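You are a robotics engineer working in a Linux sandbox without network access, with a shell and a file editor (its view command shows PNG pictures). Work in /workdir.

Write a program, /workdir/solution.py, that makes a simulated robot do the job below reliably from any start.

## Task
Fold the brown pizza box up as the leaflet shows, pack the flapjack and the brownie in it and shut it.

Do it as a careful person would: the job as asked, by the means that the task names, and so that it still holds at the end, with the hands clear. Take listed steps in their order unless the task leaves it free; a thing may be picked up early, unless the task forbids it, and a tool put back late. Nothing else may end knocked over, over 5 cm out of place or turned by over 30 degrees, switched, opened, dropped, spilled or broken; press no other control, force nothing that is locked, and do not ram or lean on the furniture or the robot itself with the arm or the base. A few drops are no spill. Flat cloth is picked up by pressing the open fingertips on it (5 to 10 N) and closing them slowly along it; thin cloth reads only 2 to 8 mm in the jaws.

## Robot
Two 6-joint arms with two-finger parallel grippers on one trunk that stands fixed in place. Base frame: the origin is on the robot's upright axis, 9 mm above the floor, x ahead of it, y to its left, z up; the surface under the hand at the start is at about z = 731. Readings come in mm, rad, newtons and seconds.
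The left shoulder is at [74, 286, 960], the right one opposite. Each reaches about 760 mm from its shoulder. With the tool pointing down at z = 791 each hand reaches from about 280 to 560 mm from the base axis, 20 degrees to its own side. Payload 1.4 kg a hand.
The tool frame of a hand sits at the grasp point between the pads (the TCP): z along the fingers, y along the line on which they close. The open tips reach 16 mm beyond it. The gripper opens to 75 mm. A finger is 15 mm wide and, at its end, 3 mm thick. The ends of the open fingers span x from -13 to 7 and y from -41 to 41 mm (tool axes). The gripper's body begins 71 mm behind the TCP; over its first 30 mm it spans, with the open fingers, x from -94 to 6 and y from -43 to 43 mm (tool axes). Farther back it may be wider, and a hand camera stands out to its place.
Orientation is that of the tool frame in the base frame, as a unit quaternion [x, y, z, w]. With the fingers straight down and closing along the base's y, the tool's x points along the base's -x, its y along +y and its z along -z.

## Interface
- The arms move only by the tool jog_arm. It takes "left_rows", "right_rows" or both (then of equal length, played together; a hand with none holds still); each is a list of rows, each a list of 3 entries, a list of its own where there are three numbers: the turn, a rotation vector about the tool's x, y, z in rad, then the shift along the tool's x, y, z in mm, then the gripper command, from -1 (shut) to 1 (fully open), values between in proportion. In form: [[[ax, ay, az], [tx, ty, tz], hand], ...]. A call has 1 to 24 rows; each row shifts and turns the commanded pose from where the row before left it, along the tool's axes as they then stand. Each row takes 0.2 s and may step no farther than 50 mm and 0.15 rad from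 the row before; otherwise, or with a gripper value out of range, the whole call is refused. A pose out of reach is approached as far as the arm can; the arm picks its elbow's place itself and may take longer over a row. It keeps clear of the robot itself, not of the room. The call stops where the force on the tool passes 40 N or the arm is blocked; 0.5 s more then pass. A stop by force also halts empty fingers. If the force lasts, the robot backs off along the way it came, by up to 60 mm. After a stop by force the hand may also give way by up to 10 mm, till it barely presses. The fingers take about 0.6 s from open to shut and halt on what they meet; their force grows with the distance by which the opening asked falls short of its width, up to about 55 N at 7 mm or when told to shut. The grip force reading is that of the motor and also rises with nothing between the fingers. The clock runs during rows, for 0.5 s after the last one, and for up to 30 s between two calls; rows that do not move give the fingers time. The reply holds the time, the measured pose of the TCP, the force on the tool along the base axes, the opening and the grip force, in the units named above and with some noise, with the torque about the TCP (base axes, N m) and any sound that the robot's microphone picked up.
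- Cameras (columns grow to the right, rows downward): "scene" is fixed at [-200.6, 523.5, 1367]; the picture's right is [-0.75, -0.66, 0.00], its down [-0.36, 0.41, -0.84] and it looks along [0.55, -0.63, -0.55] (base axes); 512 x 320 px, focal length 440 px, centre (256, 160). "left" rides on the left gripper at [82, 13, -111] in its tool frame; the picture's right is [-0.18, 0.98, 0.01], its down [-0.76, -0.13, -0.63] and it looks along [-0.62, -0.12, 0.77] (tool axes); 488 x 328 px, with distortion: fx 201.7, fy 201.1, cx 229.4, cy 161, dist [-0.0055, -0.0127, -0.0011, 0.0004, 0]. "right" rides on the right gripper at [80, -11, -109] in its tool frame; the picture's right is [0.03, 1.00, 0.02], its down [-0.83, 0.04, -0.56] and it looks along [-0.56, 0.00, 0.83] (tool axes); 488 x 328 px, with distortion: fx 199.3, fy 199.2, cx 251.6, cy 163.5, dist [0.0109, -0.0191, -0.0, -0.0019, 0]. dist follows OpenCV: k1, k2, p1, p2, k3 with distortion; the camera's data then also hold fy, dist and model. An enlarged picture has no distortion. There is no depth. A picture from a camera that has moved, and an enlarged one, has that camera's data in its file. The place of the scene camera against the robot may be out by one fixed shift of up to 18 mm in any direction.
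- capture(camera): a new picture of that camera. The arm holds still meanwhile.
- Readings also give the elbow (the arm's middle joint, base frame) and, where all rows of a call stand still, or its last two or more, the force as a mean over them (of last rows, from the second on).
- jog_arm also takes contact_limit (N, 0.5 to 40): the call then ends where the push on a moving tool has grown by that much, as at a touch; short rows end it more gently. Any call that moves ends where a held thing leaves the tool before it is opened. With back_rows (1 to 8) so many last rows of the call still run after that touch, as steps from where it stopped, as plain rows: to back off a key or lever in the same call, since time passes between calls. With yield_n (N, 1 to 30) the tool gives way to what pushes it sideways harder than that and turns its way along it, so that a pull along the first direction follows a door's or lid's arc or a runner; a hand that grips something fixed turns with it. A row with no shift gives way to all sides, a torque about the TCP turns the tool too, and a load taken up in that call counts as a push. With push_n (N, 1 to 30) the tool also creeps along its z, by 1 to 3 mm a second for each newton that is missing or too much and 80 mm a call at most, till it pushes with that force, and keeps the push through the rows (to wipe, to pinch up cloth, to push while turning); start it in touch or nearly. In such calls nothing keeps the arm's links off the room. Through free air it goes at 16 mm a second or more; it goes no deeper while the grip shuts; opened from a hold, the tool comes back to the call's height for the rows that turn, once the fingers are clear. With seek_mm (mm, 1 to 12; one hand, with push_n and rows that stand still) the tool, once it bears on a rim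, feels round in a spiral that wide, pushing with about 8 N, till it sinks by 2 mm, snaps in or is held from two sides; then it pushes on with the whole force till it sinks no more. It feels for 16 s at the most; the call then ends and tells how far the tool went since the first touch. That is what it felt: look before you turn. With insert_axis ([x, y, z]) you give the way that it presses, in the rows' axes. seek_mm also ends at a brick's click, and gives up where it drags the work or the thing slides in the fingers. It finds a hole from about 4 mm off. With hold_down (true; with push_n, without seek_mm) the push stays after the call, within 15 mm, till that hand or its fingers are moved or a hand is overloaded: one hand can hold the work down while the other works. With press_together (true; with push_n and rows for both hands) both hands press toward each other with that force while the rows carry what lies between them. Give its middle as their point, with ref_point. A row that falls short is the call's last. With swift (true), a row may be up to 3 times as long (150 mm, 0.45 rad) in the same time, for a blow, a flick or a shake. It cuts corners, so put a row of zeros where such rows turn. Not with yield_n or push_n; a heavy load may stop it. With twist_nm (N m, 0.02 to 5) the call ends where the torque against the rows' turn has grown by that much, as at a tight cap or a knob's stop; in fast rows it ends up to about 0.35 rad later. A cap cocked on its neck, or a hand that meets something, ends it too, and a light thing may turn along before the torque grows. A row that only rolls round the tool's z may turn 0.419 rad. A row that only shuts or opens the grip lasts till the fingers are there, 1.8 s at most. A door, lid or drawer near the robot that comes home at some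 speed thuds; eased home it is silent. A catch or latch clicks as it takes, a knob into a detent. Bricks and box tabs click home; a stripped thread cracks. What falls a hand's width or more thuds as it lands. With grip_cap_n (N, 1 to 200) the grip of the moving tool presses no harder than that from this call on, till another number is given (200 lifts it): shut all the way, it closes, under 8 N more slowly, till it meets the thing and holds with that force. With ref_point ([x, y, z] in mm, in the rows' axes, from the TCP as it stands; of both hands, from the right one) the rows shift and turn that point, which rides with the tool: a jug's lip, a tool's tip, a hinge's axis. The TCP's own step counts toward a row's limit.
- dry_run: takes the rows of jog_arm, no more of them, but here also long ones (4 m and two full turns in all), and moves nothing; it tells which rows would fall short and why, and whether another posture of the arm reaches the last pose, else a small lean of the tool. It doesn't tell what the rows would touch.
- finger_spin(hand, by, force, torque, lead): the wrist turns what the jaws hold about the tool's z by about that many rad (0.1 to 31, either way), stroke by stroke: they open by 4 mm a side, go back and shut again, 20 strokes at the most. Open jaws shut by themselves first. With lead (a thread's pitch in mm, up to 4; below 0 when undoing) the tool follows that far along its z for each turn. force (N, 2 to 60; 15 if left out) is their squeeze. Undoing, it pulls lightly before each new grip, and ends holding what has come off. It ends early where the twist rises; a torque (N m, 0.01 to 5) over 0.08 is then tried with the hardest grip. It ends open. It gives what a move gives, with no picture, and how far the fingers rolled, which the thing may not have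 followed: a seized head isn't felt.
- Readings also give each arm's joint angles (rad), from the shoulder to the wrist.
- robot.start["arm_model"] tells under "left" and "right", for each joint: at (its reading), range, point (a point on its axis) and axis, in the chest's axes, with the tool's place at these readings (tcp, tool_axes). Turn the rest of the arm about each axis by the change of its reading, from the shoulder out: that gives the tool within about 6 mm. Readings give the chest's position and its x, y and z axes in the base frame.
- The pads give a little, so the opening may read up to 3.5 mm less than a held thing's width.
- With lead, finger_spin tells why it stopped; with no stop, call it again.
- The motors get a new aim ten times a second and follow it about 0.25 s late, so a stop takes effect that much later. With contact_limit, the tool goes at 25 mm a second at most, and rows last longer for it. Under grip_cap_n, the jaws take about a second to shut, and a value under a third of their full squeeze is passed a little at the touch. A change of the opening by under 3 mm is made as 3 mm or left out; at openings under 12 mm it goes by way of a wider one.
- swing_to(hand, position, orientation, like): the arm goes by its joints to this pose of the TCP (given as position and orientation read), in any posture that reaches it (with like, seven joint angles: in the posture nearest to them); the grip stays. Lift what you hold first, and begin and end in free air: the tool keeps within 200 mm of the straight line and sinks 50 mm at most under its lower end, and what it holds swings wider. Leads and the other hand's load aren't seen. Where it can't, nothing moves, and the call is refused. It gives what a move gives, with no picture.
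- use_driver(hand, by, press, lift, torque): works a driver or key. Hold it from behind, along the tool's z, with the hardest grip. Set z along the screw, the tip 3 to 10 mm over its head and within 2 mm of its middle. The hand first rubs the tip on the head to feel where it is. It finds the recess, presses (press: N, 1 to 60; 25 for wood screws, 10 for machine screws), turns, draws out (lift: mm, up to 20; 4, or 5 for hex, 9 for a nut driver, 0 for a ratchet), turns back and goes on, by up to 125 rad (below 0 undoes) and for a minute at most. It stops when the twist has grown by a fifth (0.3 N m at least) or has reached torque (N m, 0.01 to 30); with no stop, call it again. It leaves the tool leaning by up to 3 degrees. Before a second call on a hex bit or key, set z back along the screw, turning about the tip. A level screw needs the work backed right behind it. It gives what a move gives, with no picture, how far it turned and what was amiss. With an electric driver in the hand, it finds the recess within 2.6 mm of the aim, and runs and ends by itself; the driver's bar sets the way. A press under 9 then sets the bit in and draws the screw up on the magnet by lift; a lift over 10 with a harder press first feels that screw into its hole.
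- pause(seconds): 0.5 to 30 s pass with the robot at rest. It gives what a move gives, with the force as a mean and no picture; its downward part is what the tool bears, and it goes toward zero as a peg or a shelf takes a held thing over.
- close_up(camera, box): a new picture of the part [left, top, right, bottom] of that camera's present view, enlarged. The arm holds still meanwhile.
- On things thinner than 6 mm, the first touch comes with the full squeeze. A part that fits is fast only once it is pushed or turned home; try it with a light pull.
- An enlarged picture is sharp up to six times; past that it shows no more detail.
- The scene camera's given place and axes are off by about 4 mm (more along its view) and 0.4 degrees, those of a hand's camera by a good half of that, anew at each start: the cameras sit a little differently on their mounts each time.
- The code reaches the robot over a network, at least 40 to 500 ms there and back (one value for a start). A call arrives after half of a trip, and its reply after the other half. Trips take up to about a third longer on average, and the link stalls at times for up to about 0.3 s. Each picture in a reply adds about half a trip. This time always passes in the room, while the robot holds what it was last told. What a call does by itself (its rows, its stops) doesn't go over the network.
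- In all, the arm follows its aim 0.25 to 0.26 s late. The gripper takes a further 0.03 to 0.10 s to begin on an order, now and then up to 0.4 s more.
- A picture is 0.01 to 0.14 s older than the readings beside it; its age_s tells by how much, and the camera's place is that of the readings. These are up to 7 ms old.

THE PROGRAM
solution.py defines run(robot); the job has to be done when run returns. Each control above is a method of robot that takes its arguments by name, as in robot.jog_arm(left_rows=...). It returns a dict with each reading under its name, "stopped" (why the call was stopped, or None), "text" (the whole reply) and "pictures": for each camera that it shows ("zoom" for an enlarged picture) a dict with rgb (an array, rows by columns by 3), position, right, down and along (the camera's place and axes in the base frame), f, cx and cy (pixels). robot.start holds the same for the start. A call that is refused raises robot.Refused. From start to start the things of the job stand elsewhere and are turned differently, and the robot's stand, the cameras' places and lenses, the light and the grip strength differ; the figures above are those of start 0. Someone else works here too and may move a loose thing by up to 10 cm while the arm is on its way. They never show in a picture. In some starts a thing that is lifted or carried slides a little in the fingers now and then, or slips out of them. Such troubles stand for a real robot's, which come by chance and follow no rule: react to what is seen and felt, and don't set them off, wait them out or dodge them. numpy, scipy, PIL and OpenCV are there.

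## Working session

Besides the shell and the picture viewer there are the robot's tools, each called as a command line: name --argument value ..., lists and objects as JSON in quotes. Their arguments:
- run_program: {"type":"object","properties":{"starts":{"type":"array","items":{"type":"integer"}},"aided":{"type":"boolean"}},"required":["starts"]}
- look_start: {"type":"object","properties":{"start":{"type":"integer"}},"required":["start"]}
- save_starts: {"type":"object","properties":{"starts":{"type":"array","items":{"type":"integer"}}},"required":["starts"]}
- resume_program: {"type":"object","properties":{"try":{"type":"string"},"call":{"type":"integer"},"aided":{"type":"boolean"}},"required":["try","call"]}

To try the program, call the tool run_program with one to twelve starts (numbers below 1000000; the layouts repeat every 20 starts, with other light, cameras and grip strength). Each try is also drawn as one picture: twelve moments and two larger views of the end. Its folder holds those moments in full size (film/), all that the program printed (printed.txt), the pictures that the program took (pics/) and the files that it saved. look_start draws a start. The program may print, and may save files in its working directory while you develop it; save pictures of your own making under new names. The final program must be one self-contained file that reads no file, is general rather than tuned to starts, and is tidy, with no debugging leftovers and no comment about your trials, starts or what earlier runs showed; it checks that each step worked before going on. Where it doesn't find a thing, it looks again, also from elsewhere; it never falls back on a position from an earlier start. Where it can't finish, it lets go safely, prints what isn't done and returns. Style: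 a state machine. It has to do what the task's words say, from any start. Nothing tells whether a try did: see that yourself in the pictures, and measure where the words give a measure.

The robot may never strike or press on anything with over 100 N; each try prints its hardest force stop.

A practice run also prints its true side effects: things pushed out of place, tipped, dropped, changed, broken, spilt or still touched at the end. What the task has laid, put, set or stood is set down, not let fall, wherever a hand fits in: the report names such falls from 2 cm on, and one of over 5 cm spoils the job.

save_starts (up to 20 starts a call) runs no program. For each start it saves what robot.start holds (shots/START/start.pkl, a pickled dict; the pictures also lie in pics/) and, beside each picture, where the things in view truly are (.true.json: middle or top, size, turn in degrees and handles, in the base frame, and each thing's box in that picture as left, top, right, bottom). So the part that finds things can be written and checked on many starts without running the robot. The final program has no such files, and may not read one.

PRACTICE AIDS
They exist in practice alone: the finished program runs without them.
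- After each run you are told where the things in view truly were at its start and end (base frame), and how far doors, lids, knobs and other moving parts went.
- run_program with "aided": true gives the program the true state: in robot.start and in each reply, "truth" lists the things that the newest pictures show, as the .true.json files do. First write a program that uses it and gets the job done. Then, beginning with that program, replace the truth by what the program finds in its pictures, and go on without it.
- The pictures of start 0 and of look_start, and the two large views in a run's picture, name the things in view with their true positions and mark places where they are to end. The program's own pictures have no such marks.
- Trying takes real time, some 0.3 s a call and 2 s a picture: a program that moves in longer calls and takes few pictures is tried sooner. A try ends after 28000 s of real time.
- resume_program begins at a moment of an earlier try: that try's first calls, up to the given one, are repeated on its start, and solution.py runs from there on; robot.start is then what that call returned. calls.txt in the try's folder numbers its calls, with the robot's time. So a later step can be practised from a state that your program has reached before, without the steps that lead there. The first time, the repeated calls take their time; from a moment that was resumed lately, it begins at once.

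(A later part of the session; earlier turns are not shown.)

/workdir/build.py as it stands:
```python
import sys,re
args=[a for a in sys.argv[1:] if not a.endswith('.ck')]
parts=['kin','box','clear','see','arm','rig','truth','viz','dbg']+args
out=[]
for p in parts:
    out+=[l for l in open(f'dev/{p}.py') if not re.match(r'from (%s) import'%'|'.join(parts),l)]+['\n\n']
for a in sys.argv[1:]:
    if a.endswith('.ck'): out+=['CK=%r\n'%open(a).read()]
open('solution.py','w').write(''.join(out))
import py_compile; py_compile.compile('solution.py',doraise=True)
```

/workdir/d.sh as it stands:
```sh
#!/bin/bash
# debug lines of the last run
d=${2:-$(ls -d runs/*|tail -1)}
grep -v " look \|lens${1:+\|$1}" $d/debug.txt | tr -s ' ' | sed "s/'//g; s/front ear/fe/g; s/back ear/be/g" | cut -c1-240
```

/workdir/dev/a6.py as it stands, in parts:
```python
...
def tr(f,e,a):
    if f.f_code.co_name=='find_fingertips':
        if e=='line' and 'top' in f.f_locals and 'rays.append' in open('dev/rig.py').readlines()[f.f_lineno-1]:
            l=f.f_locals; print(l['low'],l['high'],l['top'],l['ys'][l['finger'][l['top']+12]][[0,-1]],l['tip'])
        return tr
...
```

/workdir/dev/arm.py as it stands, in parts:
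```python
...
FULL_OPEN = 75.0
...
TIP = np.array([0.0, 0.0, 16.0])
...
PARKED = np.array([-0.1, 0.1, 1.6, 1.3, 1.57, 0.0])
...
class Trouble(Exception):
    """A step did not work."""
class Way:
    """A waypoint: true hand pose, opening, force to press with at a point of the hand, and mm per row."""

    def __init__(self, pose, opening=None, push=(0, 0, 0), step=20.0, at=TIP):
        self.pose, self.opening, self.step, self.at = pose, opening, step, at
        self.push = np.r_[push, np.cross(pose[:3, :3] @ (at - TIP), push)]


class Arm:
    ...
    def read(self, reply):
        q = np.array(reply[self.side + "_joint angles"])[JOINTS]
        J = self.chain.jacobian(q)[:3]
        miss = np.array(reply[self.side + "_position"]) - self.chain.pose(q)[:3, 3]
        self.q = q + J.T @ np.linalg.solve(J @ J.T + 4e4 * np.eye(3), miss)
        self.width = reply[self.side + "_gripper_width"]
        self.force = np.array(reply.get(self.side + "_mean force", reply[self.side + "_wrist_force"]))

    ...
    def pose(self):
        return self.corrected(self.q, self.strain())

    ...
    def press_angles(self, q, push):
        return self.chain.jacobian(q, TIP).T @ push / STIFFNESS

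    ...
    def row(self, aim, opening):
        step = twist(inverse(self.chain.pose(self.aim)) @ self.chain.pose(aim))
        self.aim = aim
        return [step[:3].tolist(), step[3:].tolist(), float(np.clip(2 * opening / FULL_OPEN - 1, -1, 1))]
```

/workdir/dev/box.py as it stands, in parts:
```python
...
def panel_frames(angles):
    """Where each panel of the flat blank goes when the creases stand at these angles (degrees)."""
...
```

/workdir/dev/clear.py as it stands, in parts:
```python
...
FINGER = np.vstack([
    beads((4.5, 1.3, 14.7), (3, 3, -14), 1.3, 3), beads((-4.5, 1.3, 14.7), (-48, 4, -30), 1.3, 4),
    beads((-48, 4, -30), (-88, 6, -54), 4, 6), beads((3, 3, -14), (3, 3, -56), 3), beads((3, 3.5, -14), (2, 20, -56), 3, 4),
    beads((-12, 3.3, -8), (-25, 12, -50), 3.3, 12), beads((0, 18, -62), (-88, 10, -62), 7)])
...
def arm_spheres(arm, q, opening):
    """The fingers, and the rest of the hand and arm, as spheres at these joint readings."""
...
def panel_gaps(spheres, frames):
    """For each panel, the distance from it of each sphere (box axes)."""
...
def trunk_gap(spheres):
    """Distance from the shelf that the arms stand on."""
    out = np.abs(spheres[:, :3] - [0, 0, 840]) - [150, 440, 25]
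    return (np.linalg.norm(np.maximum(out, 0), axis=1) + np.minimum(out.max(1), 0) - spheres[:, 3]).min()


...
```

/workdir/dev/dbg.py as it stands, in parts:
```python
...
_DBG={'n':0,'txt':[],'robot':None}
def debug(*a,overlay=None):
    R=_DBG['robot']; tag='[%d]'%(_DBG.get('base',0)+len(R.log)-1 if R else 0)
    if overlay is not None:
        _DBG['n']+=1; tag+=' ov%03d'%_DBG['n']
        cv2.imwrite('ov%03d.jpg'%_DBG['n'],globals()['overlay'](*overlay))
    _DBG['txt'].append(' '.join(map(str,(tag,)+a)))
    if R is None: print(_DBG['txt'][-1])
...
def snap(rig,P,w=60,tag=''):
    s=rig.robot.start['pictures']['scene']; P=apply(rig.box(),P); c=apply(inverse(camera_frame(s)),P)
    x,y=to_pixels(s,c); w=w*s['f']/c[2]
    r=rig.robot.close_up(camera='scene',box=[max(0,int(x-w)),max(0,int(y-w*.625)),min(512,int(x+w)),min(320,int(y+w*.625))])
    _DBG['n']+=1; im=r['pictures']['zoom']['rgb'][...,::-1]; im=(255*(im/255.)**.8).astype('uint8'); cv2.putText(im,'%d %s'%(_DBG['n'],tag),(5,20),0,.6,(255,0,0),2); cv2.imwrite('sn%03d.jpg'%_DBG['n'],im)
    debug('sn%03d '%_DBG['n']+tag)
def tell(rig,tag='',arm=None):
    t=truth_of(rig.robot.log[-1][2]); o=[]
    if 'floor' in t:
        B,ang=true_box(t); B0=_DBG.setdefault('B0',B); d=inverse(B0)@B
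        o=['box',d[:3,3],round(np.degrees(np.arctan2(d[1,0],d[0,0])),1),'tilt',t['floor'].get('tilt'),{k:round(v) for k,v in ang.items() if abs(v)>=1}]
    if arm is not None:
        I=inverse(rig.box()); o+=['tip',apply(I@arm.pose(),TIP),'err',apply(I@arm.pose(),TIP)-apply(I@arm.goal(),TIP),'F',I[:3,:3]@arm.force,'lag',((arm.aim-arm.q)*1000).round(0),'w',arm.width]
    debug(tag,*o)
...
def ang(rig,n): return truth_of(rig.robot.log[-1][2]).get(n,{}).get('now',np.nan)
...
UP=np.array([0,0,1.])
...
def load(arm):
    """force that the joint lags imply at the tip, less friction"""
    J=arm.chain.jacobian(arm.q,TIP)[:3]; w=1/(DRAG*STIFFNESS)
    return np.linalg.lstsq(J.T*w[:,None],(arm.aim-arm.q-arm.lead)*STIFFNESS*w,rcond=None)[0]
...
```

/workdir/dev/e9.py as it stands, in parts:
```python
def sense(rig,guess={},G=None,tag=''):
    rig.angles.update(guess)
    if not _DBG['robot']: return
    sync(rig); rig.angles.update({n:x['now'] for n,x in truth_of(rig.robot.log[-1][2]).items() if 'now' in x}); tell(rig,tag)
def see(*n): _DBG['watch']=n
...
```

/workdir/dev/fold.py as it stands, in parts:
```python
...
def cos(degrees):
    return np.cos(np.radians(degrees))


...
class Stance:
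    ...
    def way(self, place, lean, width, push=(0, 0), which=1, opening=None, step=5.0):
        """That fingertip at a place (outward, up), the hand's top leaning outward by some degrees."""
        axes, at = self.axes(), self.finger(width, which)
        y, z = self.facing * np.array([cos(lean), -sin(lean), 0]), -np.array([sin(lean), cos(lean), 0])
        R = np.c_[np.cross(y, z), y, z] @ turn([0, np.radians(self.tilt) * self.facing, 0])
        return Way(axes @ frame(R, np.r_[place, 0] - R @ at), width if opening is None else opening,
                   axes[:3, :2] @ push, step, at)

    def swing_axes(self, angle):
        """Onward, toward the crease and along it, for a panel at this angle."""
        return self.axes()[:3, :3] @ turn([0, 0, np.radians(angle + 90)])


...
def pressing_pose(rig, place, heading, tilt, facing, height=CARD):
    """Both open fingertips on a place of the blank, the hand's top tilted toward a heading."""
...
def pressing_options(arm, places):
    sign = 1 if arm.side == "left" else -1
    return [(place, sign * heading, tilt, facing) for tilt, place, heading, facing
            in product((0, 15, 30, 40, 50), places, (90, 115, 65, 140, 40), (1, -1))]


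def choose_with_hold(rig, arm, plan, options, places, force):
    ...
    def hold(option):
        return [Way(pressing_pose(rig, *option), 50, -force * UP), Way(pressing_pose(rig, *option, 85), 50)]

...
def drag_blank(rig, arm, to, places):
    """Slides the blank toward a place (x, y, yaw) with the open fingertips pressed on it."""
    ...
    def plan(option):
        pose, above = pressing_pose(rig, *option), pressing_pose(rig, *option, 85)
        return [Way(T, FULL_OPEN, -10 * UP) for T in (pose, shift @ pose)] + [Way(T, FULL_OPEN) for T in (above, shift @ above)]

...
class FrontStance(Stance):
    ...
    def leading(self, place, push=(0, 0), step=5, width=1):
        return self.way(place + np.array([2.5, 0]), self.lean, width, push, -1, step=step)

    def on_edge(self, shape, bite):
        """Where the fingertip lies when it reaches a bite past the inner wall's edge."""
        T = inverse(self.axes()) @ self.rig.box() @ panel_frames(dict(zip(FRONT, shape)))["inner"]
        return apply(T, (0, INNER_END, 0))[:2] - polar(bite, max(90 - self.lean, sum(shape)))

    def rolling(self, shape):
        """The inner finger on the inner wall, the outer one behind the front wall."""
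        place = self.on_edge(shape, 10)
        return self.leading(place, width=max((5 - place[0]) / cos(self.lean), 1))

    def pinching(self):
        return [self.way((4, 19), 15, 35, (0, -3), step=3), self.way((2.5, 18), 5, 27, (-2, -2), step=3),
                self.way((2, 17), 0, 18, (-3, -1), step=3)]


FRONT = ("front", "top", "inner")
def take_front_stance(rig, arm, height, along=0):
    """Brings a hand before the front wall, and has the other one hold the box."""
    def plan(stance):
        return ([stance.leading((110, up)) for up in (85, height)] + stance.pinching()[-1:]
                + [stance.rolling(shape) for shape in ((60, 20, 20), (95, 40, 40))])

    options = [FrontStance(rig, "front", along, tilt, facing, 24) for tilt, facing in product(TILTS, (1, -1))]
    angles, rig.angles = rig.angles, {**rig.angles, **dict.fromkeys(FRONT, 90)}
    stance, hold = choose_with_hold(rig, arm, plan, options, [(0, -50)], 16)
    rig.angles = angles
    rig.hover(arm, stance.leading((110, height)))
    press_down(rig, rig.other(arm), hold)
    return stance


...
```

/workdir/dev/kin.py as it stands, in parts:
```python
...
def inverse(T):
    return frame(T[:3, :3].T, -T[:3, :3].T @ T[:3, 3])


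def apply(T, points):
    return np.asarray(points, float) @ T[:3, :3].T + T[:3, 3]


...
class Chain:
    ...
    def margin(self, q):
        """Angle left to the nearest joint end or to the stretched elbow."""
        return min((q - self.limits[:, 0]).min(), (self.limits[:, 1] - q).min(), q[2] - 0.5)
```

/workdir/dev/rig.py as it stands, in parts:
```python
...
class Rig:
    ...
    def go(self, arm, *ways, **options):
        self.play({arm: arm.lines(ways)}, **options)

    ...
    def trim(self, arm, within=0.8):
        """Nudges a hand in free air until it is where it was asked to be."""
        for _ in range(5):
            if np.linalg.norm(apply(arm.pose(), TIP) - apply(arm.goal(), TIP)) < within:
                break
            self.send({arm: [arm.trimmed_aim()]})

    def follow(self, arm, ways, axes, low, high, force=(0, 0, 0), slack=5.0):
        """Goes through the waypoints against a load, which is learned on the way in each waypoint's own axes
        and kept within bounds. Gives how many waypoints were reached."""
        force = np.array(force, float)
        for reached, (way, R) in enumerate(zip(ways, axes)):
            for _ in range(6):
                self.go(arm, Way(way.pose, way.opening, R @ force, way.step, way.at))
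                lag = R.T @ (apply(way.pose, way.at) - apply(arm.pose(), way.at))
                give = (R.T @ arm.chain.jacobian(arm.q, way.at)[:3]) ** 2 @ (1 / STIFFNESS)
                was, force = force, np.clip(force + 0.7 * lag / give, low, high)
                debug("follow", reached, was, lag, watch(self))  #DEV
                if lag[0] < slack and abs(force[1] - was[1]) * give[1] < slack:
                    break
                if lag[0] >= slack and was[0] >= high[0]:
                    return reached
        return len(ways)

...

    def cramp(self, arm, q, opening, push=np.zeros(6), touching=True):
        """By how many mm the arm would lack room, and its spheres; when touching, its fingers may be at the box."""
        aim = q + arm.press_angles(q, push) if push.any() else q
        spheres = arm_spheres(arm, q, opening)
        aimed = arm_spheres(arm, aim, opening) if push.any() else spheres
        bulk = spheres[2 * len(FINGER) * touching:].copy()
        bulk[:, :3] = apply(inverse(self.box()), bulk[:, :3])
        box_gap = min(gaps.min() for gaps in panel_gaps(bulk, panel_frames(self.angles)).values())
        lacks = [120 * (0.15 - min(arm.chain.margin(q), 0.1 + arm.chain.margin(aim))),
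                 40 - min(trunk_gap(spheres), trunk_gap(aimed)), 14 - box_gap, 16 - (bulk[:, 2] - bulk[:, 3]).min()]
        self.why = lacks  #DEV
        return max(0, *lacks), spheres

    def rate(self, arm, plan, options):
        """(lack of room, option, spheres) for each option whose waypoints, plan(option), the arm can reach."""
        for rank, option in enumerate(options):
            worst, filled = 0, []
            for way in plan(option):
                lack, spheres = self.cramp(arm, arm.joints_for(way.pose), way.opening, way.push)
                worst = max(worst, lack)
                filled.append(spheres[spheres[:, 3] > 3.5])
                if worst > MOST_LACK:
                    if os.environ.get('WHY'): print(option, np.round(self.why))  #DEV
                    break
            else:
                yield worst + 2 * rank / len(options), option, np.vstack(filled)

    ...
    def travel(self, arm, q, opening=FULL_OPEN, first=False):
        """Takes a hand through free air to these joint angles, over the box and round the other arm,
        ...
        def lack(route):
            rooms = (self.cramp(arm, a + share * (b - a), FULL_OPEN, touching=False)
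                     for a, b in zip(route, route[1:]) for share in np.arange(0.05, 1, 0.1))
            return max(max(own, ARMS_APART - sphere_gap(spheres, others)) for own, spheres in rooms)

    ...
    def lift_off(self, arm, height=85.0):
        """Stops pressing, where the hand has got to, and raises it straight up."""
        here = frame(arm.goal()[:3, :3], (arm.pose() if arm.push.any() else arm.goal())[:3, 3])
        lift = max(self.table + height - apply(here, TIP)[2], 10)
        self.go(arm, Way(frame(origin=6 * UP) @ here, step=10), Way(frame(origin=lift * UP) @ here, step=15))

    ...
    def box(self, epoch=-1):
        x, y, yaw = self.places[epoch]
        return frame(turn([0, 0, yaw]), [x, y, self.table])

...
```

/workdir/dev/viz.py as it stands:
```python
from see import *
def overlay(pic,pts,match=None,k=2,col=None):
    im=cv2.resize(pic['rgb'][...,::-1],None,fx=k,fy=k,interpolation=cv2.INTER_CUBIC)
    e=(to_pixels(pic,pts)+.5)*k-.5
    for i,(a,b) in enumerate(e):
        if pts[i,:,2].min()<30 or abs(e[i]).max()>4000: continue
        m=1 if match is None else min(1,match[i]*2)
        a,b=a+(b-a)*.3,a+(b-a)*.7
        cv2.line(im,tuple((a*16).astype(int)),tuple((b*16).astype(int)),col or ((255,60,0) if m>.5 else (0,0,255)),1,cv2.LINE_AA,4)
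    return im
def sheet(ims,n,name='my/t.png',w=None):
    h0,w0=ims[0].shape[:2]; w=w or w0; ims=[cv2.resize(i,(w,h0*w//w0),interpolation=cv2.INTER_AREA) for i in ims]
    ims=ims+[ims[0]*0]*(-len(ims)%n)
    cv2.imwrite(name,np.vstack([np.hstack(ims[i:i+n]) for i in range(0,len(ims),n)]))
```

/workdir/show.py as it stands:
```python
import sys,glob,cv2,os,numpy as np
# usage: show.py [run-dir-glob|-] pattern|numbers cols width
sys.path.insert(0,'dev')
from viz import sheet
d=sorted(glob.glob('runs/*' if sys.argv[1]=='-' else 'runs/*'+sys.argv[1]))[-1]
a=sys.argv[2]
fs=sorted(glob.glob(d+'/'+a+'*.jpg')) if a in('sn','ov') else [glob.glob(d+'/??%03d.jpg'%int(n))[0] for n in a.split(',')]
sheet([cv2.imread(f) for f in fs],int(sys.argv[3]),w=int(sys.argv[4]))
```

```bash
cd /workdir; ./d.sh 'choose' | head -70
```

```text
[267] sn001 
[267] box [-0.1 16.6 0.7] 5.3 tilt 0 {inner: 70, top: 30, front: 58, fe+: 81, fe-: 82, be-: 75, be+: 81, side-: 76, side+: 76}
[277] follow 0 [2. 0.5 0. ] [ 2.3 -10.9 4.2] 66 30 65 75 84 g0.1
[278] follow 0 [ 2.5 -0.7 0.4] [ 2.5 -9.6 4. ] 68 30 65 75 85 g0.1
[279] follow 0 [ 3. -1.8 0.8] [ 3.5 -4.5 3.9] 73 30 63 75 90 g0.0
[280] follow 1 [ 3.6 -2. 1.1] [10.3 -4.9 0.8] 78 27 64 76 94 g0.0
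[281] follow 1 [ 4.9 -2. 1.2] [8.5 1.7 1.1] 85 25 66 77 104 g0.2
[282] follow 1 [ 5.8 -1.7 1.3] [7.6 2.3 1.1] 86 25 66 77 105 g0.0
[283] follow 1 [ 6.7 -1.3 1.4] [7.3 2.2 1.1] 86 25 66 78 105 g0.1
[284] follow 1 [ 7.5 -0.9 1.5] [6.8 2.3 0.8] 86 25 67 78 105 g0.0
[285] follow 1 [ 8.3 -0.5 1.6] [6.3 2.4 0.2] 86 25 68 78 105 g0.1
[286] follow 2 [ 9. -0.1 1.6] [14.7 -3. 0.3] 93 25 70 82 115 g0.1
[287] follow 2 [10.3 -1.1 1.6] [13.3 -2.7 0.7] 92 25 71 83 114 g0.0
[288] follow 2 [11.5 -1.9 1.7] [12.6 -2.7 0.8] 92 26 72 83 114 g0.0
[289] follow 2 [12.6 -2. 1.7] [11.6 -2.8 1.2] 92 26 72 84 114 g0.1
[290] follow 2 [13.6 -2. 1.9] [ 9.3 -3. 2.2] 92 27 73 84 114 g0.0
[291] follow 2 [14.5 -2. 2. ] [ 8.8 -2.8 2.1] 92 27 74 85 114 g0.0
[294] up box [ 0.8 17. 0.4] 5.3 tilt 0 {top: 35, inner: 113, front: 89, fe+: 90, fe-: 90, be-: 75, be+: 81, side-: 86, side+: 86} tip [ 0.1 85.9 44.6] err [ 0. -1.5 6.5] F [-4.5 4.8 -6.8] lag [ -4. -42. -31. 26. 7. -8.] w 14.2
[295] grip box [ 0.7 17.1 0.4] 5.3 tilt 0 {top: 35, inner: 115, front: 90, fe+: 90, fe-: 90, be-: 75, be+: 81, side-: 86, side+: 86} tip [ 1.1 84.9 44.2] err [ 1.1 -3.6 6.1] F [ 9.5 -7.9 2. ] lag [ 3. -17. -0. -52. -17. -3.] w 13.2
[296] follow 0 [14. -2. 0.] [-20.3 2.3 0.6] 91 58 121 88 90 g0.0
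[297] follow 1 [ 9.8 -1.8 0.1] [-11. 2. 0.5] 90 60 120 88 90 g0.1
[298] follow 2 [ 7.5 -1.6 0.1] [-3.1 1.9 0.1] 90 60 119 88 90 g0.0
[299] down box [ 0.8 17.2 0.4] 5.3 tilt 0 {front: 90, inner: 119, top: 60, fe+: 90, fe-: 90, be-: 75, be+: 81, side-: 88, side+: 88} tip [-0.5 86.4 8.2] err [-0.5 -2. -2. ] F [-4.7 3.9 3.9] lag [-5. 16. 9. -1. 13. -8.] w 9.0
[301] up box [ 1.2 17.5 0.5] 5.2 tilt 0 {top: 46, inner: 116, front: 90, fe+: 90, fe-: 90, be-: 75, be+: 81, side-: 87, side+: 87} tip [ 0.2 86.3 35.6] err [ 0.2 -1.2 -2.5] F [ 3.3 -2.6 -7.5] lag [ -1. -60. -30. 38. 2. -4.] w 14.8
[302] grip box [ 1.2 17.4 0.5] 5.2 tilt 0 {top: 50, inner: 122, front: 90, fe+: 90, fe-: 90, be-: 75, be+: 81, side-: 87, side+: 87} tip [ 1. 86.2 34.9] err [ 0.9 -2.3 -3.1] F [ 6.9 -5.8 -2.4] lag [ 2. -41. 10. -50. -25. 1.] w 10.4
[303] follow 0 [14. -2. 0.] [3.1 1.7 0.1] 91 56 121 88 90 g0.2
[304] follow 1 [14.6 -1.8 0. ] [12.2 1.2 -0.1] 90 58 120 88 90 g0.1
[305] follow 1 [17.2 -1.7 -0. ] [11.7 1.9 0.7] 90 59 120 88 90 g0.0
[306] follow 1 [19.6 -1.5 0.1] [11.1 1.4 0.3] 90 59 120 88 90 g0.1
[307] follow 1 [21.9 -1.4 0.1] [10.4 1.2 1.2] 90 60 119 88 90 g0.0
[308] follow 1 [24.1 -1.3 0.2] [8.9 0.1 1.7] 90 60 119 88 90 g0.1
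[309] follow 1 [26. -1.3 0.4] [ 5.4 -1.6 2.4] 90 60 119 88 90 g0.0
[310] follow 2 [26. -1.4 0.6] [11.9 -1.3 2.9] 90 61 119 88 90 g0.2
[311] down box [ 1.2 17.6 0.3] 5.3 tilt 0 {top: 61, inner: 119, front: 90, fe+: 90, fe-: 90, be-: 75, be+: 81, side-: 88, side+: 88} tip [ 1.4 88.2 31.8] err [ 1.4 -0.2 21.6] F [-7.5 6.5 10.3] lag [ -0. 54. 30. -55. 15. -6.] w 8.4
[313] up box [ 1.3 17.7 0.5] 5.2 tilt 0 {top: 48, inner: 116, front: 90, fe+: 90, fe-: 90, be-: 75, be+: 81, side-: 87, side+: 87} tip [ 0.8 86.9 37.7] err [ 0.7 -0.5 -0.4] F [-2. 2.3 -8.1] lag [ 1. -50. -42. 44. 2. -1.] w 12.8
[314] grip box [ 1.4 17.8 0.4] 5.2 tilt 0 {top: 52, inner: 123, front: 91, fe+: 90, fe-: 90, be-: 75, be+: 81, side-: 88, side+: 88} tip [ 2.1 86.5 37.2] err [ 2.1 -2. -0.9] F [ 6.2 -4.1 -0. ] lag [ 3. -32. 2. -44. -24. 2.] w 8.8
[315] follow 0 [14. -2. 0.] [ 5.8 2.3 -0.5] 91 56 121 88 90 g0.1
[316] follow 0 [15.2 -1.8 -0. ] [ 5.4 1.9 -0.6] 90 57 120 88 90 g0.1
[317] follow 0 [16.3 -1.6 -0.1] [ 5.1 1.4 -0.8] 90 58 120 88 90 g0.0
[318] follow 0 [17.4 -1.5 -0.2] [ 5. 1. -1.] 90 58 120 88 90 g0.1
[319] follow 1 [18.4 -1.4 -0.3] [14.2 1.5 -0.5] 90 58 120 88 90 g0.1
[320] follow 1 [21.3 -1.2 -0.3] [13.1 0.8 -0.1] 90 59 120 88 90 g0.1
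[321] follow 1 [24.1 -1.1 -0.3] [ 8. -1.4 1.9] 90 59 120 88 90 g0.0
[322] follow 1 [25.8 -1.3 -0.1] [ 7.5 -0.9 2.5] 90 59 120 88 90 g0.1
[323] follow 1 [26. -1.4 0.1] [ 7.6 -0.8 1.9] 90 60 119 88 90 g0.0
[324] down box [ 1.7 18. 0.4] 5.3 tilt 0 {top: 60, inner: 119, front: 90, fe+: 90, fe-: 90, be-: 75, be+: 81, side-: 88, side+: 88} tip [ 1.7 87.2 35.4] err [ 1.7 -1.2 17.2] F [ 8.6 -7.1 10. ] lag [ -3. 50. 22. -36. 11. -5.] w 8.4
[327] box [ 1.7 17.9 0.7] 5.3 tilt 0 {inner: 70, top: 33, front: 58, fe-: 82, fe+: 82, be-: 75, be+: 81, side-: 78, side+: 78}
[327] ! no lock
[328] sn002 
```

```bash
cd /workdir
cat > dev/e10.py <<'E'
HEEL=np.array([-94.,0,-71])
def s_lock(rig):
    L,R=rig.arms; see('front','top','inner','side+','front ear+'); arm=L
    rig.travel(L,PARKED)
    drag_blank(rig,R,(355,-90,0),[(0,-50)]); sense(rig)
    st=take_front_stance(rig,L,60,-55)
    touch = st.on_edge([rig.angles[name] for name in FRONT], 12)
    rig.go(arm, st.leading(touch + (0, 12), step=12,width=50), grip_cap_n=200); rig.trim(arm,1.5)
    shapes=[(66,33,72),(76,38,78),(84,46,86)]
    rig.follow(arm, [st.rolling(s) for s in shapes],[st.swing_axes(sum(s)) for s in shapes], (1, -2, -2), (18, 2.5, 2), (2, 0.5, 0))
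    rig.go(arm,*st.pinching())
    rig.go(arm, st.way((1.5, 15), 0, 10, (-1, 0), opening=9), rest=4); tell(rig,'grip',arm)
    rig.lift_off(R)
    for st.tilt in (15,20,23,26,28):
        rig.go(arm,st.way((1.5,12),0,10,opening=9)); tell(rig,'tilt %d'%st.tilt,arm); debug(apply(inverse(rig.box())@arm.pose(),HEEL))
    w=st.way((1.5,12),0,10,opening=9)
    snap(rig,(0,70,50),150)
    for F in (5,10,15,20,25,30):
        rig.go(arm,Way(w.pose,9,-F*UP,5,HEEL)); tell(rig,'F %d'%F,arm); debug(apply(inverse(rig.box())@arm.pose(),HEEL))
    snap(rig,(0,70,50),150)
    rig.go(arm,w); st.tilt=5
    rig.go(arm, st.way((1.5,15),0,10,opening=9), st.way((8, 20), 0, 24), rest=3)
    rig.lift_off(L); sense(rig)
    if rig.angles['top']<70: raise Trouble('no lock')
STEPS=[0]*6+[s_lock,s_wingfar,s_wingnear,s_flap]
E
python3 build.py fold e9 e10 runs/036_start9/s_roll.ck; python3 mock.py 9
```

```text
[0] ! choose right ((0, -50), -90, 0, -1) 0.0
[0] ! choose left (('front', -55, 0, 1, 24), ((0, -50), -65, 15, 1)) 0.6 3 31
[0] ! no lock
9 ok 53.0 s
```

resume_program --try "036_start9" --call 266 --aided true

```text
start 9: the program ran to its end; ended at 711 s after 44 calls; force stops 0; side effects: bake box front is still touched; bake box inner is still touched; picture: runs/040_start9/film.png
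truly, at the start (base frame, mm): brown pizza box middle [367.0, -165.0, 742.0], turned 173.0 degrees; flapjack middle [423.0, 169.0, 761.0], turned 75.0 degrees; brown pizza box inside top [367.0, -167.0, 744.0], turned 173.0 degrees; brownie middle [338.0, 215.0, 761.0], turned -106.0 degrees; brown pizza box right side middle [257.0, -151.0, 742.0], turned to 0.0 degrees (shut 90.0, open 0.0); brown pizza box right front ear middle [272.0, -35.0, 742.0], turned to -0.0 degrees (shut 90.0, open 0.0); brown pizza box front wall middle [382.0, -50.0, 742.0], turned to -0.0 degrees (shut 90.0, open 0.0); brown pizza box right back ear middle [243.0, -265.0, 742.0], turned to 0.0 degrees (shut 90.0, open 0.0); brown pizza box back wall middle [353.0, -280.0, 742.0], turned to -0.0 degrees (shut 90.0, open 0.0); brown pizza box wall top middle [385.0, -23.0, 742.0], turned to -0.0 degrees (shut 90.0, open 0.0); brown pizza box inner wall middle [388.0, 4.0, 742.0], turned to 0.0 degrees (shut 90.0, open 0.0); brown pizza box left side middle [477.0, -179.0, 742.0], turned to 0.0 degrees (shut 90.0, open 0.0); brown pizza box left front ear middle [492.0, -62.0, 742.0], turned to -0.0 degrees (shut 90.0, open 0.0); brown pizza box left back ear middle [462.0, -293.0, 742.0], turned to 0.0 degrees (shut 90.0, open 0.0); brown pizza box right lid wing middle [239.0, -380.0, 742.0], turned to 0.0 degrees (shut 90.0, open 0.0); brown pizza box lid middle [339.0, -389.0, 742.0], turned to 0.0 degrees (shut 90.0, open 0.0)
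truly, at the end (base frame, mm): brown pizza box middle [364.0, -91.0, 780.0], turned -177.0 degrees; flapjack middle [423.0, 169.0, 761.0], turned 75.0 degrees; brown pizza box inside top [364.0, -93.0, 781.0], turned -177.0 degrees; brownie middle [338.0, 215.0, 761.0], turned -106.0 degrees; brown pizza box right front ear middle [303.0, -9.0, 820.0], turned to 89.5 degrees (shut 90.0, open 0.0); brown pizza box wall top middle [364.0, -7.0, 842.0], turned to 20.2 degrees (shut 90.0, open 0.0); brown pizza box inner wall middle [363.0, -20.0, 824.0], turned to 124.5 degrees (shut 90.0, open 0.0); brown pizza box front wall middle [361.0, -3.0, 815.0], turned to 89.3 degrees (shut 90.0, open 0.0); brown pizza box right back ear middle [308.0, -195.0, 797.0], turned to 67.6 degrees (shut 90.0, open 0.0); brown pizza box back wall middle [369.0, -205.0, 766.0], turned to 1.4 degrees (shut 90.0, open 0.0); brown pizza box right side middle [278.0, -99.0, 810.0], turned to 87.3 degrees (shut 90.0, open 0.0); brown pizza box left back ear middle [431.0, -182.0, 788.0], turned to 80.3 degrees (shut 90.0, open 0.0); brown pizza box left side middle [453.0, -89.0, 797.0], turned to 87.2 degrees (shut 90.0, open 0.0); brown pizza box lid middle [375.0, -315.0, 757.0], turned to 1.6 degrees (shut 90.0, open 0.0); brown pizza box right lid wing middle [275.0, -324.0, 765.0], turned to 0.0 degrees (shut 90.0, open 0.0); brown pizza box left lid wing middle [475.0, -313.0, 749.0], turned to 0.0 degrees (shut 90.0, open 0.0)
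truly, parts that move: brown pizza box right side turns from 90 (shut) to 0 (open) degrees: 0 at the start, 0 to 92.3 on the way, 87.3 at the end; brown pizza box right front ear turns from 90 (shut) to 0 (open) degrees: -0 at the start, -0 to 123.6 on the way, 89.5 at the end; brown pizza box front wall turns from 90 (shut) to 0 (open) degrees: -0 at the start, -0 to 91.2 on the way, 89.3 at the end; brown pizza box right back ear turns from 90 (shut) to 0 (open) degrees: 0 at the start, 0 to 75.2 on the way, 67.6 at the end; brown pizza box back wall turns from 90 (shut) to 0 (open) degrees: -0 at the start, -0 to 1.4 on the way, 1.4 at the end; brown pizza box wall top turns from 90 (shut) to 0 (open) degrees: -0 at the start, -11.9 to 34.5 on the way, 20.2 at the end; brown pizza box inner wall turns from 90 (shut) to 0 (open) degrees: 0 at the start, 0 to 133.8 on the way, 124.5 at the end; brown pizza box left side turns from 90 (shut) to 0 (open) degrees: 0 at the start, 0 to 92.1 on the way, 87.2 at the end
```

```bash
cd /workdir; ./d.sh 'choose' | head -60
```

```text
[267] sn001 
[267] box [-0.1 16.6 0.7] 5.3 tilt 0 {inner: 70, top: 30, front: 58, fe+: 81, fe-: 82, be-: 75, be+: 81, side-: 76, side+: 76}
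[273] box [-15.5 60. 0.6] 8.1 tilt 0 {be-: 75, be+: 81, side-: 76, side+: 75, inner: 69, fe-: 82, front: 57, fe+: 81, top: 30}
[282] follow 0 [2. 0.5 0. ] [-1.4 -9. 4.8] 70 30 69 92 89 g0.0
[283] follow 0 [ 1.6 -0.5 0.5] [-2.2 -4.7 4.8] 75 30 68 92 89 g0.2
[284] follow 1 [ 1. -1.1 0.9] [4.7 2.1 3.6] 85 30 68 92 89 g0.1
[285] follow 2 [ 1.7 -0.7 1.3] [14.7 -2.8 1.5] 90 32 66 92 90 g0.0
[286] follow 2 [ 3. -1.9 1.4] [14.5 -2.4 2.3] 90 33 66 92 90 g0.1
[287] follow 2 [ 4.4 -2. 1.6] [13.5 -2.1 2.1] 91 34 66 92 90 g0.2
[288] follow 2 [ 5.7 -2. 1.8] [ 9.4 -1.3 1. ] 90 28 82 92 90 g0.2
[289] follow 2 [ 6.6 -2. 1.9] [ 9.1 -1. 1.1] 90 29 82 92 90 g0.1
[290] follow 2 [ 7.4 -2. 2. ] [ 8.7 -1.1 1.1] 90 29 82 92 90 g0.0
[292] grip box [-1. 61.7 0.2] 9.5 tilt 0 {fe-: 112, be-: 68, top: -3, inner: 117, front: 91, side-: 92, be+: 81, side+: 92, fe+: 90} tip [-55.2 74.6 41.5] err [ -0.3 -13.4 26.5] F [ 3. 0.2 11.8] lag [ 4. 41. 33. -62. 74. -3.] w 29.6
[294] tilt 15 box [ 4.4 53.1 0.3] 9.1 tilt 0 {fe-: 108, top: -10, inner: 126, front: 91, side-: 92, be-: 68, be+: 80, fe+: 107, side+: 92} tip [-51.9 69.6 43.6] err [ 7.9 -18.4 30.3] F [-5. 4.9 11.3] lag [ 1. 85. -5. 21. 51. 1.] w 24.2
[294] [ 60.4 76.5 104.7]
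[295] tilt 20 box [ 4.4 53.1 0.3] 9.1 tilt 0 {fe-: 108, top: -11, inner: 127, front: 91, side-: 92, be-: 68, be+: 80, fe+: 106, side+: 92} tip [-52.2 70. 44.7] err [ 7.5 -18. 31. ] F [-5.3 6.3 9.4] lag [ 1. 86. -7. 19. 54. 2.] w 23.2
[295] [65.2 76.4 95.7]
[296] tilt 23 box [ 4.4 53.1 0.3] 9.1 tilt 0 {fe-: 107, top: -11, inner: 128, front: 91, side-: 92, be-: 68, be+: 80, fe+: 106, side+: 92} tip [-51.6 70.2 45.4] err [ 8. -17.7 31.4] F [-5.1 5.3 11.8] lag [ 2. 85. -5. 16. 56. 2.] w 22.4
[296] [68.3 76.6 90.1]
[297] tilt 26 box [ 4.4 53.1 0.3] 9.1 tilt 0 {fe-: 106, top: -11, inner: 129, front: 91, side-: 92, be-: 68, be+: 80, fe+: 106, side+: 92} tip [-51.5 70.6 46.1] err [ 8. -17.4 31.9] F [-5.7 5.3 11.6] lag [ 3. 85. -6. 14. 63. 7.] w 21.6
[297] [70.8 76.8 83.9]
[298] tilt 28 box [ 4.4 53.1 0.3] 9.0 tilt 0 {fe-: 105, top: -11, inner: 129, front: 91, side-: 92, be-: 68, be+: 80, fe+: 105, side+: 92} tip [-51.2 70.9 46.7] err [ 8.1 -17.1 32.3] F [-6.3 6. 10.5] lag [ 4. 81. -1. 8. 65. 9.] w 21.2
[298] [72.3 76.8 79.8]
[299] sn002 
[300] F 5 box [ 4.4 53.1 0.3] 9.0 tilt 0 {fe-: 104, top: -12, inner: 130, front: 91, side-: 92, be-: 68, be+: 80, fe+: 104, side+: 92} tip [-51.1 71.4 46.4] err [ 8.3 -16.5 32. ] F [ 0.3 0.9 14.1] lag [ 7. 105. 16. -8. 76. 13.] w 20.4
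[300] [72.8 78.1 78.2]
[301] F 10 box [ 2.5 53.8 0.3] 9.8 tilt 0 {fe-: 104, top: -12, inner: 131, front: 91, side-: 92, be-: 68, be+: 80, fe+: 104, side+: 92} tip [-53.5 71.6 45.8] err [ 5.8 -16.3 31.4] F [ 3.3 0.6 18.3] lag [ 16. 116. 38. -37. 110. 20.] w 19.2
[301] [71.4 80.3 72.9]
[302] F 15 box [-8.1 54.9 0.2] 12.1 tilt 0 {fe-: 103, top: -11, inner: 131, front: 91, side-: 92, be-: 68, be+: 80, fe+: 103, side+: 92} tip [-66.3 71.4 45.5] err [ -6.9 -16.6 31.1] F [ 2.3 3.3 21.1] lag [ 16. 116. 53. -88. 168. 19.] w 18.4
[302] [60.2 82.8 62. ]
[303] F 20 box [-8.1 54.9 0.2] 12.1 tilt 0 {fe-: 102, top: -11, inner: 132, front: 91, side-: 92, be-: 68, be+: 80, fe+: 102, side+: 92} tip [-67.1 72.2 44.6] err [ -7.7 -15.8 30.2] F [ 2.5 2.9 25.4] lag [ 16. 145. 62. -100. 168. 20.] w 18.
[303] [59.5 83.5 60.8]
[304] F 25 box [-8.1 54.9 0.3] 12.1 tilt 0 {fe-: 102, top: -11, inner: 133, front: 91, side-: 92, be-: 68, be+: 80, fe+: 102, side+: 92} tip [-69.1 73.5 40.9] err [ -9.7 -14.4 26.5] F [ 4.3 0.2 28.5] lag [ 15. 163. 74. -114. 170. 21.] w 18.
[304] [57.6 84.6 55.8]
[305] F 30 box [-8.1 54.8 0.4] 12.1 tilt 0 {fe-: 101, top: -11, inner: 133, front: 91, side-: 92, be-: 68, be+: 80, fe+: 101, side+: 92} tip [-69.6 73.9 39.6] err [-10.2 -14. 25.2] F [10.4 -4.2 33.2] lag [ 15. 188. 87. -127. 170. 26.] w 17.
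[305] [57.2 84.5 54.4]
[306] sn003 
[309] box [-11.2 71.5 36.2] 9.7 tilt 9 {fe-: 90, top: 20, inner: 124, front: 89, be-: 68, back: 1, side-: 87, be+: 80, fe+: 90, side+: 87, lid: 2}
[309] ! no lock
[310] sn004 
```

```bash
cd /workdir; python3 show.py - sn 2 512
```

```text
(no output)
```

View /workdir/my/t.png

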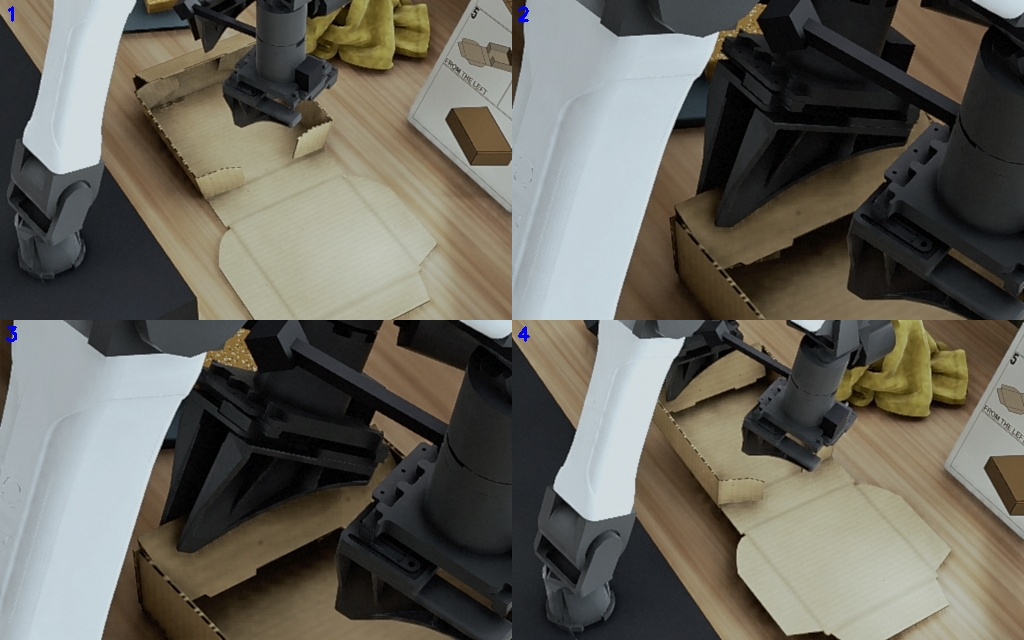

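```bash
cd /workdir
python3 - <<'E'
import re
p='dev/arm.py'; s=open(p).read()
s=s.replace('''    """A waypoint: true hand pose, opening, force to press with at a point of the hand, and mm per row."""

    def __init__(self, pose, opening=None, push=(0, 0, 0), step=20.0, at=TIP):
        self.pose, self.opening, self.step, self.at = pose, opening, step, at
''','''    """A waypoint: true hand pose, opening, force to press with at a point of the hand, mm per row,
    and whether the fingers have to keep off all that stands up."""

    def __init__(self, pose, opening=None, push=(0, 0, 0), step=20.0, at=TIP, aloof=False):
        self.pose, self.opening, self.step, self.at, self.aloof = pose, opening, step, at, aloof
''')
open(p,'w').write(s)
p='dev/rig.py'; s=open(p).read()
a=s.index('    def cramp('); b=s.index('        self.why')
s=s[:a]+'''    def cramp(self, arm, q, opening, push=np.zeros(6), aloof=True):
        """By how many mm the arm would lack room, and its spheres."""
        aim = q + arm.press_angles(q, push) if push.any() else q
        spheres = arm_spheres(arm, q, opening)
        aimed = arm_spheres(arm, aim, opening) if push.any() else spheres
        local = np.c_[apply(inverse(self.box()), spheres[:, :3]), spheres[:, 3]]
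        fingers, frames = 2 * len(FINGER), panel_frames(self.angles)
        gaps = panel_gaps(local, frames)
        standing = [gaps[name][:fingers].min() for name, T in frames.items() if aloof and T[2, 2] < 0.98]
        lacks = [120 * (0.15 - min(arm.chain.margin(q), 0.1 + arm.chain.margin(aim))),
                 40 - min(trunk_gap(spheres), trunk_gap(aimed)), 14 - min(gap[fingers:].min() for gap in gaps.values()),
                 16 - (local[fingers:, 2] - local[fingers:, 3]).min(), 2 * (9 - min(standing, default=9))]
'''+s[b:]
s=s.replace("way.opening, way.push)\n                worst","way.opening, way.push, way.aloof)\n                worst").replace("FULL_OPEN, touching=False)","FULL_OPEN)")
open(p,'w').write(s)
p='dev/fold.py'; s=open(p).read()
s=s.replace("(90, 115, 65, 140, 40), (1, -1))]","(90, 115, 65, 140, 40, 180), (1, -1))]")
s=s.replace("[Way(pressing_pose(rig, *option), 50, -force * UP), Way","[Way(pressing_pose(rig, *option), 50, -force * UP, aloof=True), Way")
s=s.replace("""return [Way(T, FULL_OPEN, -10 * UP) for T in (pose, shift @ pose)] + [Way(T, FULL_OPEN) for T in (above, shift @ above)]""","""return [Way(pose, FULL_OPEN, -10 * UP, aloof=True), Way(shift @ pose, FULL_OPEN, -10 * UP),
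                Way(above, FULL_OPEN), Way(shift @ above, FULL_OPEN)]""")
s=s.replace("options, [(0, -50)], 16)","options, [(0, -45), (-25, -45)], 16)")
open(p,'w').write(s)
E
sed -i 's/(355,-90,0),\[(0,-50)\]/(355,-90,0),[(0,-30)]/' dev/e10.py
python3 build.py fold e9 e10 runs/036_start9/s_roll.ck; python3 mock.py 9
```

```text
[0] ! choose right ((0, -30), -90, 0, -1) 0.0
[0] ! choose left (('front', -55, 0, 1, 24), ((-25, -45), -115, 40, -1)) 1.4 3 47
[0] ! no lock
9 ok 50.0 s
```

resume_program --try "036_start9" --call 266 --aided true

```text
start 9: the program ran to its end; ended at 671 s after 24 calls; force stops 1, the hardest at 44 N; side effects: bake box is still touched; bake box roll is still touched; bake box inner is still touched; picture: runs/041_start9/film.png
truly, at the start (base frame, mm): brown pizza box middle [367.0, -165.0, 742.0], turned 173.0 degrees; flapjack middle [423.0, 169.0, 761.0], turned 75.0 degrees; brown pizza box inside top [367.0, -167.0, 744.0], turned 173.0 degrees; brownie middle [338.0, 215.0, 761.0], turned -106.0 degrees; brown pizza box right side middle [257.0, -151.0, 742.0], turned to 0.0 degrees (shut 90.0, open 0.0); brown pizza box right front ear middle [272.0, -35.0, 742.0], turned to -0.0 degrees (shut 90.0, open 0.0); brown pizza box front wall middle [382.0, -50.0, 742.0], turned to -0.0 degrees (shut 90.0, open 0.0); brown pizza box right back ear middle [243.0, -265.0, 742.0], turned to 0.0 degrees (shut 90.0, open 0.0); brown pizza box back wall middle [353.0, -280.0, 742.0], turned to -0.0 degrees (shut 90.0, open 0.0); brown pizza box wall top middle [385.0, -23.0, 742.0], turned to -0.0 degrees (shut 90.0, open 0.0); brown pizza box inner wall middle [388.0, 4.0, 742.0], turned to 0.0 degrees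 (shut 90.0, open 0.0); brown pizza box left side middle [477.0, -179.0, 742.0], turned to 0.0 degrees (shut 90.0, open 0.0); brown pizza box left front ear middle [492.0, -62.0, 742.0], turned to -0.0 degrees (shut 90.0, open 0.0); brown pizza box left back ear middle [462.0, -293.0, 742.0], turned to 0.0 degrees (shut 90.0, open 0.0); brown pizza box right lid wing middle [239.0, -380.0, 742.0], turned to 0.0 degrees (shut 90.0, open 0.0); brown pizza box lid middle [339.0, -389.0, 742.0], turned to 0.0 degrees (shut 90.0, open 0.0)
truly, at the end (base frame, mm): brown pizza box middle [364.0, -102.0, 742.0], turned -179.0 degrees; flapjack middle [423.0, 169.0, 761.0], turned 75.0 degrees; brown pizza box inside top [364.0, -104.0, 744.0], turned -179.0 degrees; brownie middle [338.0, 215.0, 761.0], turned -106.0 degrees; brown pizza box right front ear middle [300.0, -10.0, 771.0], turned to 80.2 degrees (shut 90.0, open 0.0); brown pizza box right back ear middle [300.0, -198.0, 771.0], turned to 75.1 degrees (shut 90.0, open 0.0); brown pizza box inner wall middle [363.0, -6.0, 796.0], turned to 68.5 degrees (shut 90.0, open 0.0); brown pizza box wall top middle [363.0, 17.0, 785.0], turned to 37.3 degrees (shut 90.0, open 0.0); brown pizza box back wall middle [365.0, -218.0, 742.0], turned to 0.0 degrees (shut 90.0, open 0.0); brown pizza box front wall middle [363.0, 3.0, 762.0], turned to 54.8 degrees (shut 90.0, open 0.0); brown pizza box right side middle [273.0, -103.0, 766.0], turned to 79.4 degrees (shut 90.0, open 0.0); brown pizza box left back ear middle [430.0, -194.0, 771.0], turned to 80.7 degrees (shut 90.0, open 0.0); brown pizza box left front ear middle [426.0, -8.0, 771.0], turned to 80.2 degrees (shut 90.0, open 0.0); brown pizza box left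 side middle [455.0, -101.0, 766.0], turned to 79.4 degrees (shut 90.0, open 0.0); brown pizza box lid middle [366.0, -329.0, 743.0], turned to -0.0 degrees (shut 90.0, open 0.0); brown pizza box right lid wing middle [266.0, -333.0, 743.0], turned to 0.0 degrees (shut 90.0, open 0.0)
truly, parts that move: brown pizza box right side turns from 90 (shut) to 0 (open) degrees: 0 at the start, 0 to 79.4 on the way, 79.4 at the end; brown pizza box right front ear turns from 90 (shut) to 0 (open) degrees: -0 at the start, -0 to 113.7 on the way, 80.2 at the end; brown pizza box front wall turns from 90 (shut) to 0 (open) degrees: -0 at the start, -0 to 94.3 on the way, 54.8 at the end; brown pizza box right back ear turns from 90 (shut) to 0 (open) degrees: 0 at the start, 0 to 75.2 on the way, 75.1 at the end; brown pizza box back wall turns from 90 (shut) to 0 (open) degrees: -0 at the start, -0 to -0 on the way, 0 at the end; brown pizza box wall top turns from 90 (shut) to 0 (open) degrees: -0 at the start, -0 to 37.3 on the way, 37.3 at the end; brown pizza box inner wall turns from 90 (shut) to 0 (open) degrees: 0 at the start, 0 to 69.6 on the way, 68.5 at the end; brown pizza box left side turns from 90 (shut) to 0 (open) degrees: 0 at the start, 0 to 79.4 on the way, 79.4 at the end
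```

```bash
cd /workdir; ./d.sh 'choose' | sed 's/be.: [0-9]*,* *//g' | head -60
```

```text
[267] sn001 
[267] box [-0.1 16.6 0.7] 5.3 tilt 0 {inner: 70, top: 30, front: 58, fe+: 81, fe-: 82, side-: 76, side+: 76}
[273] box [-13.9 58.8 0.3] 7.7 tilt 0 {side-: 76, side+: 75, inner: 69, fe-: 82, front: 57, fe+: 81, top: 30}
[281] follow 0 [2. 0.5 0. ] [ 2.6 -9.6 5.8] 71 30 63 75 88 g0.1
[282] follow 0 [ 2.7 -0.6 0.6] [ 3.3 -2.9 5.8] 77 30 61 75 95 g0.1
[283] follow 1 [ 3.5 -1. 1.1] [17. -5.7 4.2] 80 31 59 75 98 g0.0
[284] follow 1 [ 5.9 -2. 1.5] [20.3 6. 4.6] 93 31 52 77 115 g0.1
[285] follow 1 [ 8.5 -0.8 2. ] [19.6 6.6 4.6] 94 31 51 78 116 g0.0
[286] follow 1 [11. 0.5 2. ] [19. 5.9 4. ] 94 31 51 78 116 g0.0
[287] follow 1 [13.5 1.6 2. ] [18.1 5.3 4.2] 94 32 51 78 116 g0.1
[288] follow 1 [15.9 2.5 2. ] [16.3 3.9 5.2] 94 32 50 78 115 g0.1
[289] ! a move was cut short: stopped in row 4 (left hand): the force on the tool passed its limit at 44 N (the readings are from after the stop); the commanded pose is now the measured one
[290] sn002 
```

```bash
cd /workdir
python3 - <<'E'
p='dev/e10.py'; s=open(p).read()
a=s.index("    shapes=["); b=s.index("    rig.go(arm, st.way((1.5, 15), 0, 10, (-1")
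s=s[:a]+'''    shapes=[(66,31,70),(76,33,72),(81,35,84),(85,40,97),(88,48,108)]
    def rolling(shape):
        place=st.on_edge(shape,10); return st.leading(place,width=(12-place[0])/cos(st.lean))
    n=rig.follow(arm, [rolling(s) for s in shapes],[st.swing_axes(sum(s)) for s in shapes], (1, 0, -2), (18, 2.5, 2), (3, 0.5, 0))
    if n<5: raise Trouble('jam')
    rig.go(arm,st.way((6, 17), 8, 22, (0, -1), step=3)); tell(rig,'pre',arm)
    if _DBG['robot'] and ang(rig,'top')+ang(rig,'inner')<135: raise Trouble('jam')
'''+s[b:]
open(p,'w').write(s)
p='dev/rig.py'; s=open(p).read()
s=s.replace("for _ in range(6):\n                self.go(arm, Way(way.pose, way.opening, R @","for _ in range(12):\n                self.go(arm, Way(way.pose, way.opening, R @")
open(p,'w').write(s)
p='dev/fold.py'; s=open(p).read()
s=s.replace("options, [(0, -45), (-25, -45)], 16)","options, [(0, -45), (-25, -45), (0, -125)], 16)")
open(p,'w').write(s)
E
python3 build.py fold e9 e10 runs/036_start9/s_roll.ck; python3 mock.py 9; python3 - <<'E'
import pickle
L=pickle.load(open('/workdir/runs/041_start9/log.pkl','rb'))
for n,k,r in L[-11:]:
    if n=='jog_arm': print(len(k.get('left_rows',[])),r['left_wrist_force'],r['right_wrist_force'],r['left_gripper_width'],r['left_gripper_force'])
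E
```

```text
[0] ! choose right ((0, -30), -90, 0, -1) 0.0
[0] ! choose left (('front', -55, 0, 1, 24), ((0, -125), -90, 0, 1)) 0.3 3 78
[0] ! no lock
9 ok 54.400000000000006 s
2 [5.3, -2.5, -2.0] [-2.0, -3.2, 24.3] 50.0 0.1
7 [-5.3, 9.6, 7.9] [-3.8, -4.7, 23.5] 23.2 0.2
2 [-6.3, 7.6, 7.5] [-2.4, -3.2, 24.8] 23.0 0.0
4 [-5.5, 8.0, 17.2] [-1.6, -4.0, 25.0] 33.6 0.1
3 [-6.0, 4.4, 15.6] [-2.6, -3.8, 23.8] 33.4 0.1
3 [-5.5, 3.5, 18.4] [-2.2, -3.0, 23.7] 33.4 0.1
3 [-6.0, 2.8, 19.9] [-2.8, -3.8, 25.0] 33.2 0.1
3 [-4.8, -0.8, 23.8] [-2.4, -3.4, 23.6] 32.8 0.1
3 [-4.3, -1.2, 26.1] [-1.7, -3.5, 23.9] 32.8 0.0
4 [-2.4, 4.2, 4.6] [-2.4, -2.4, 4.5] 37.6 0.6
```

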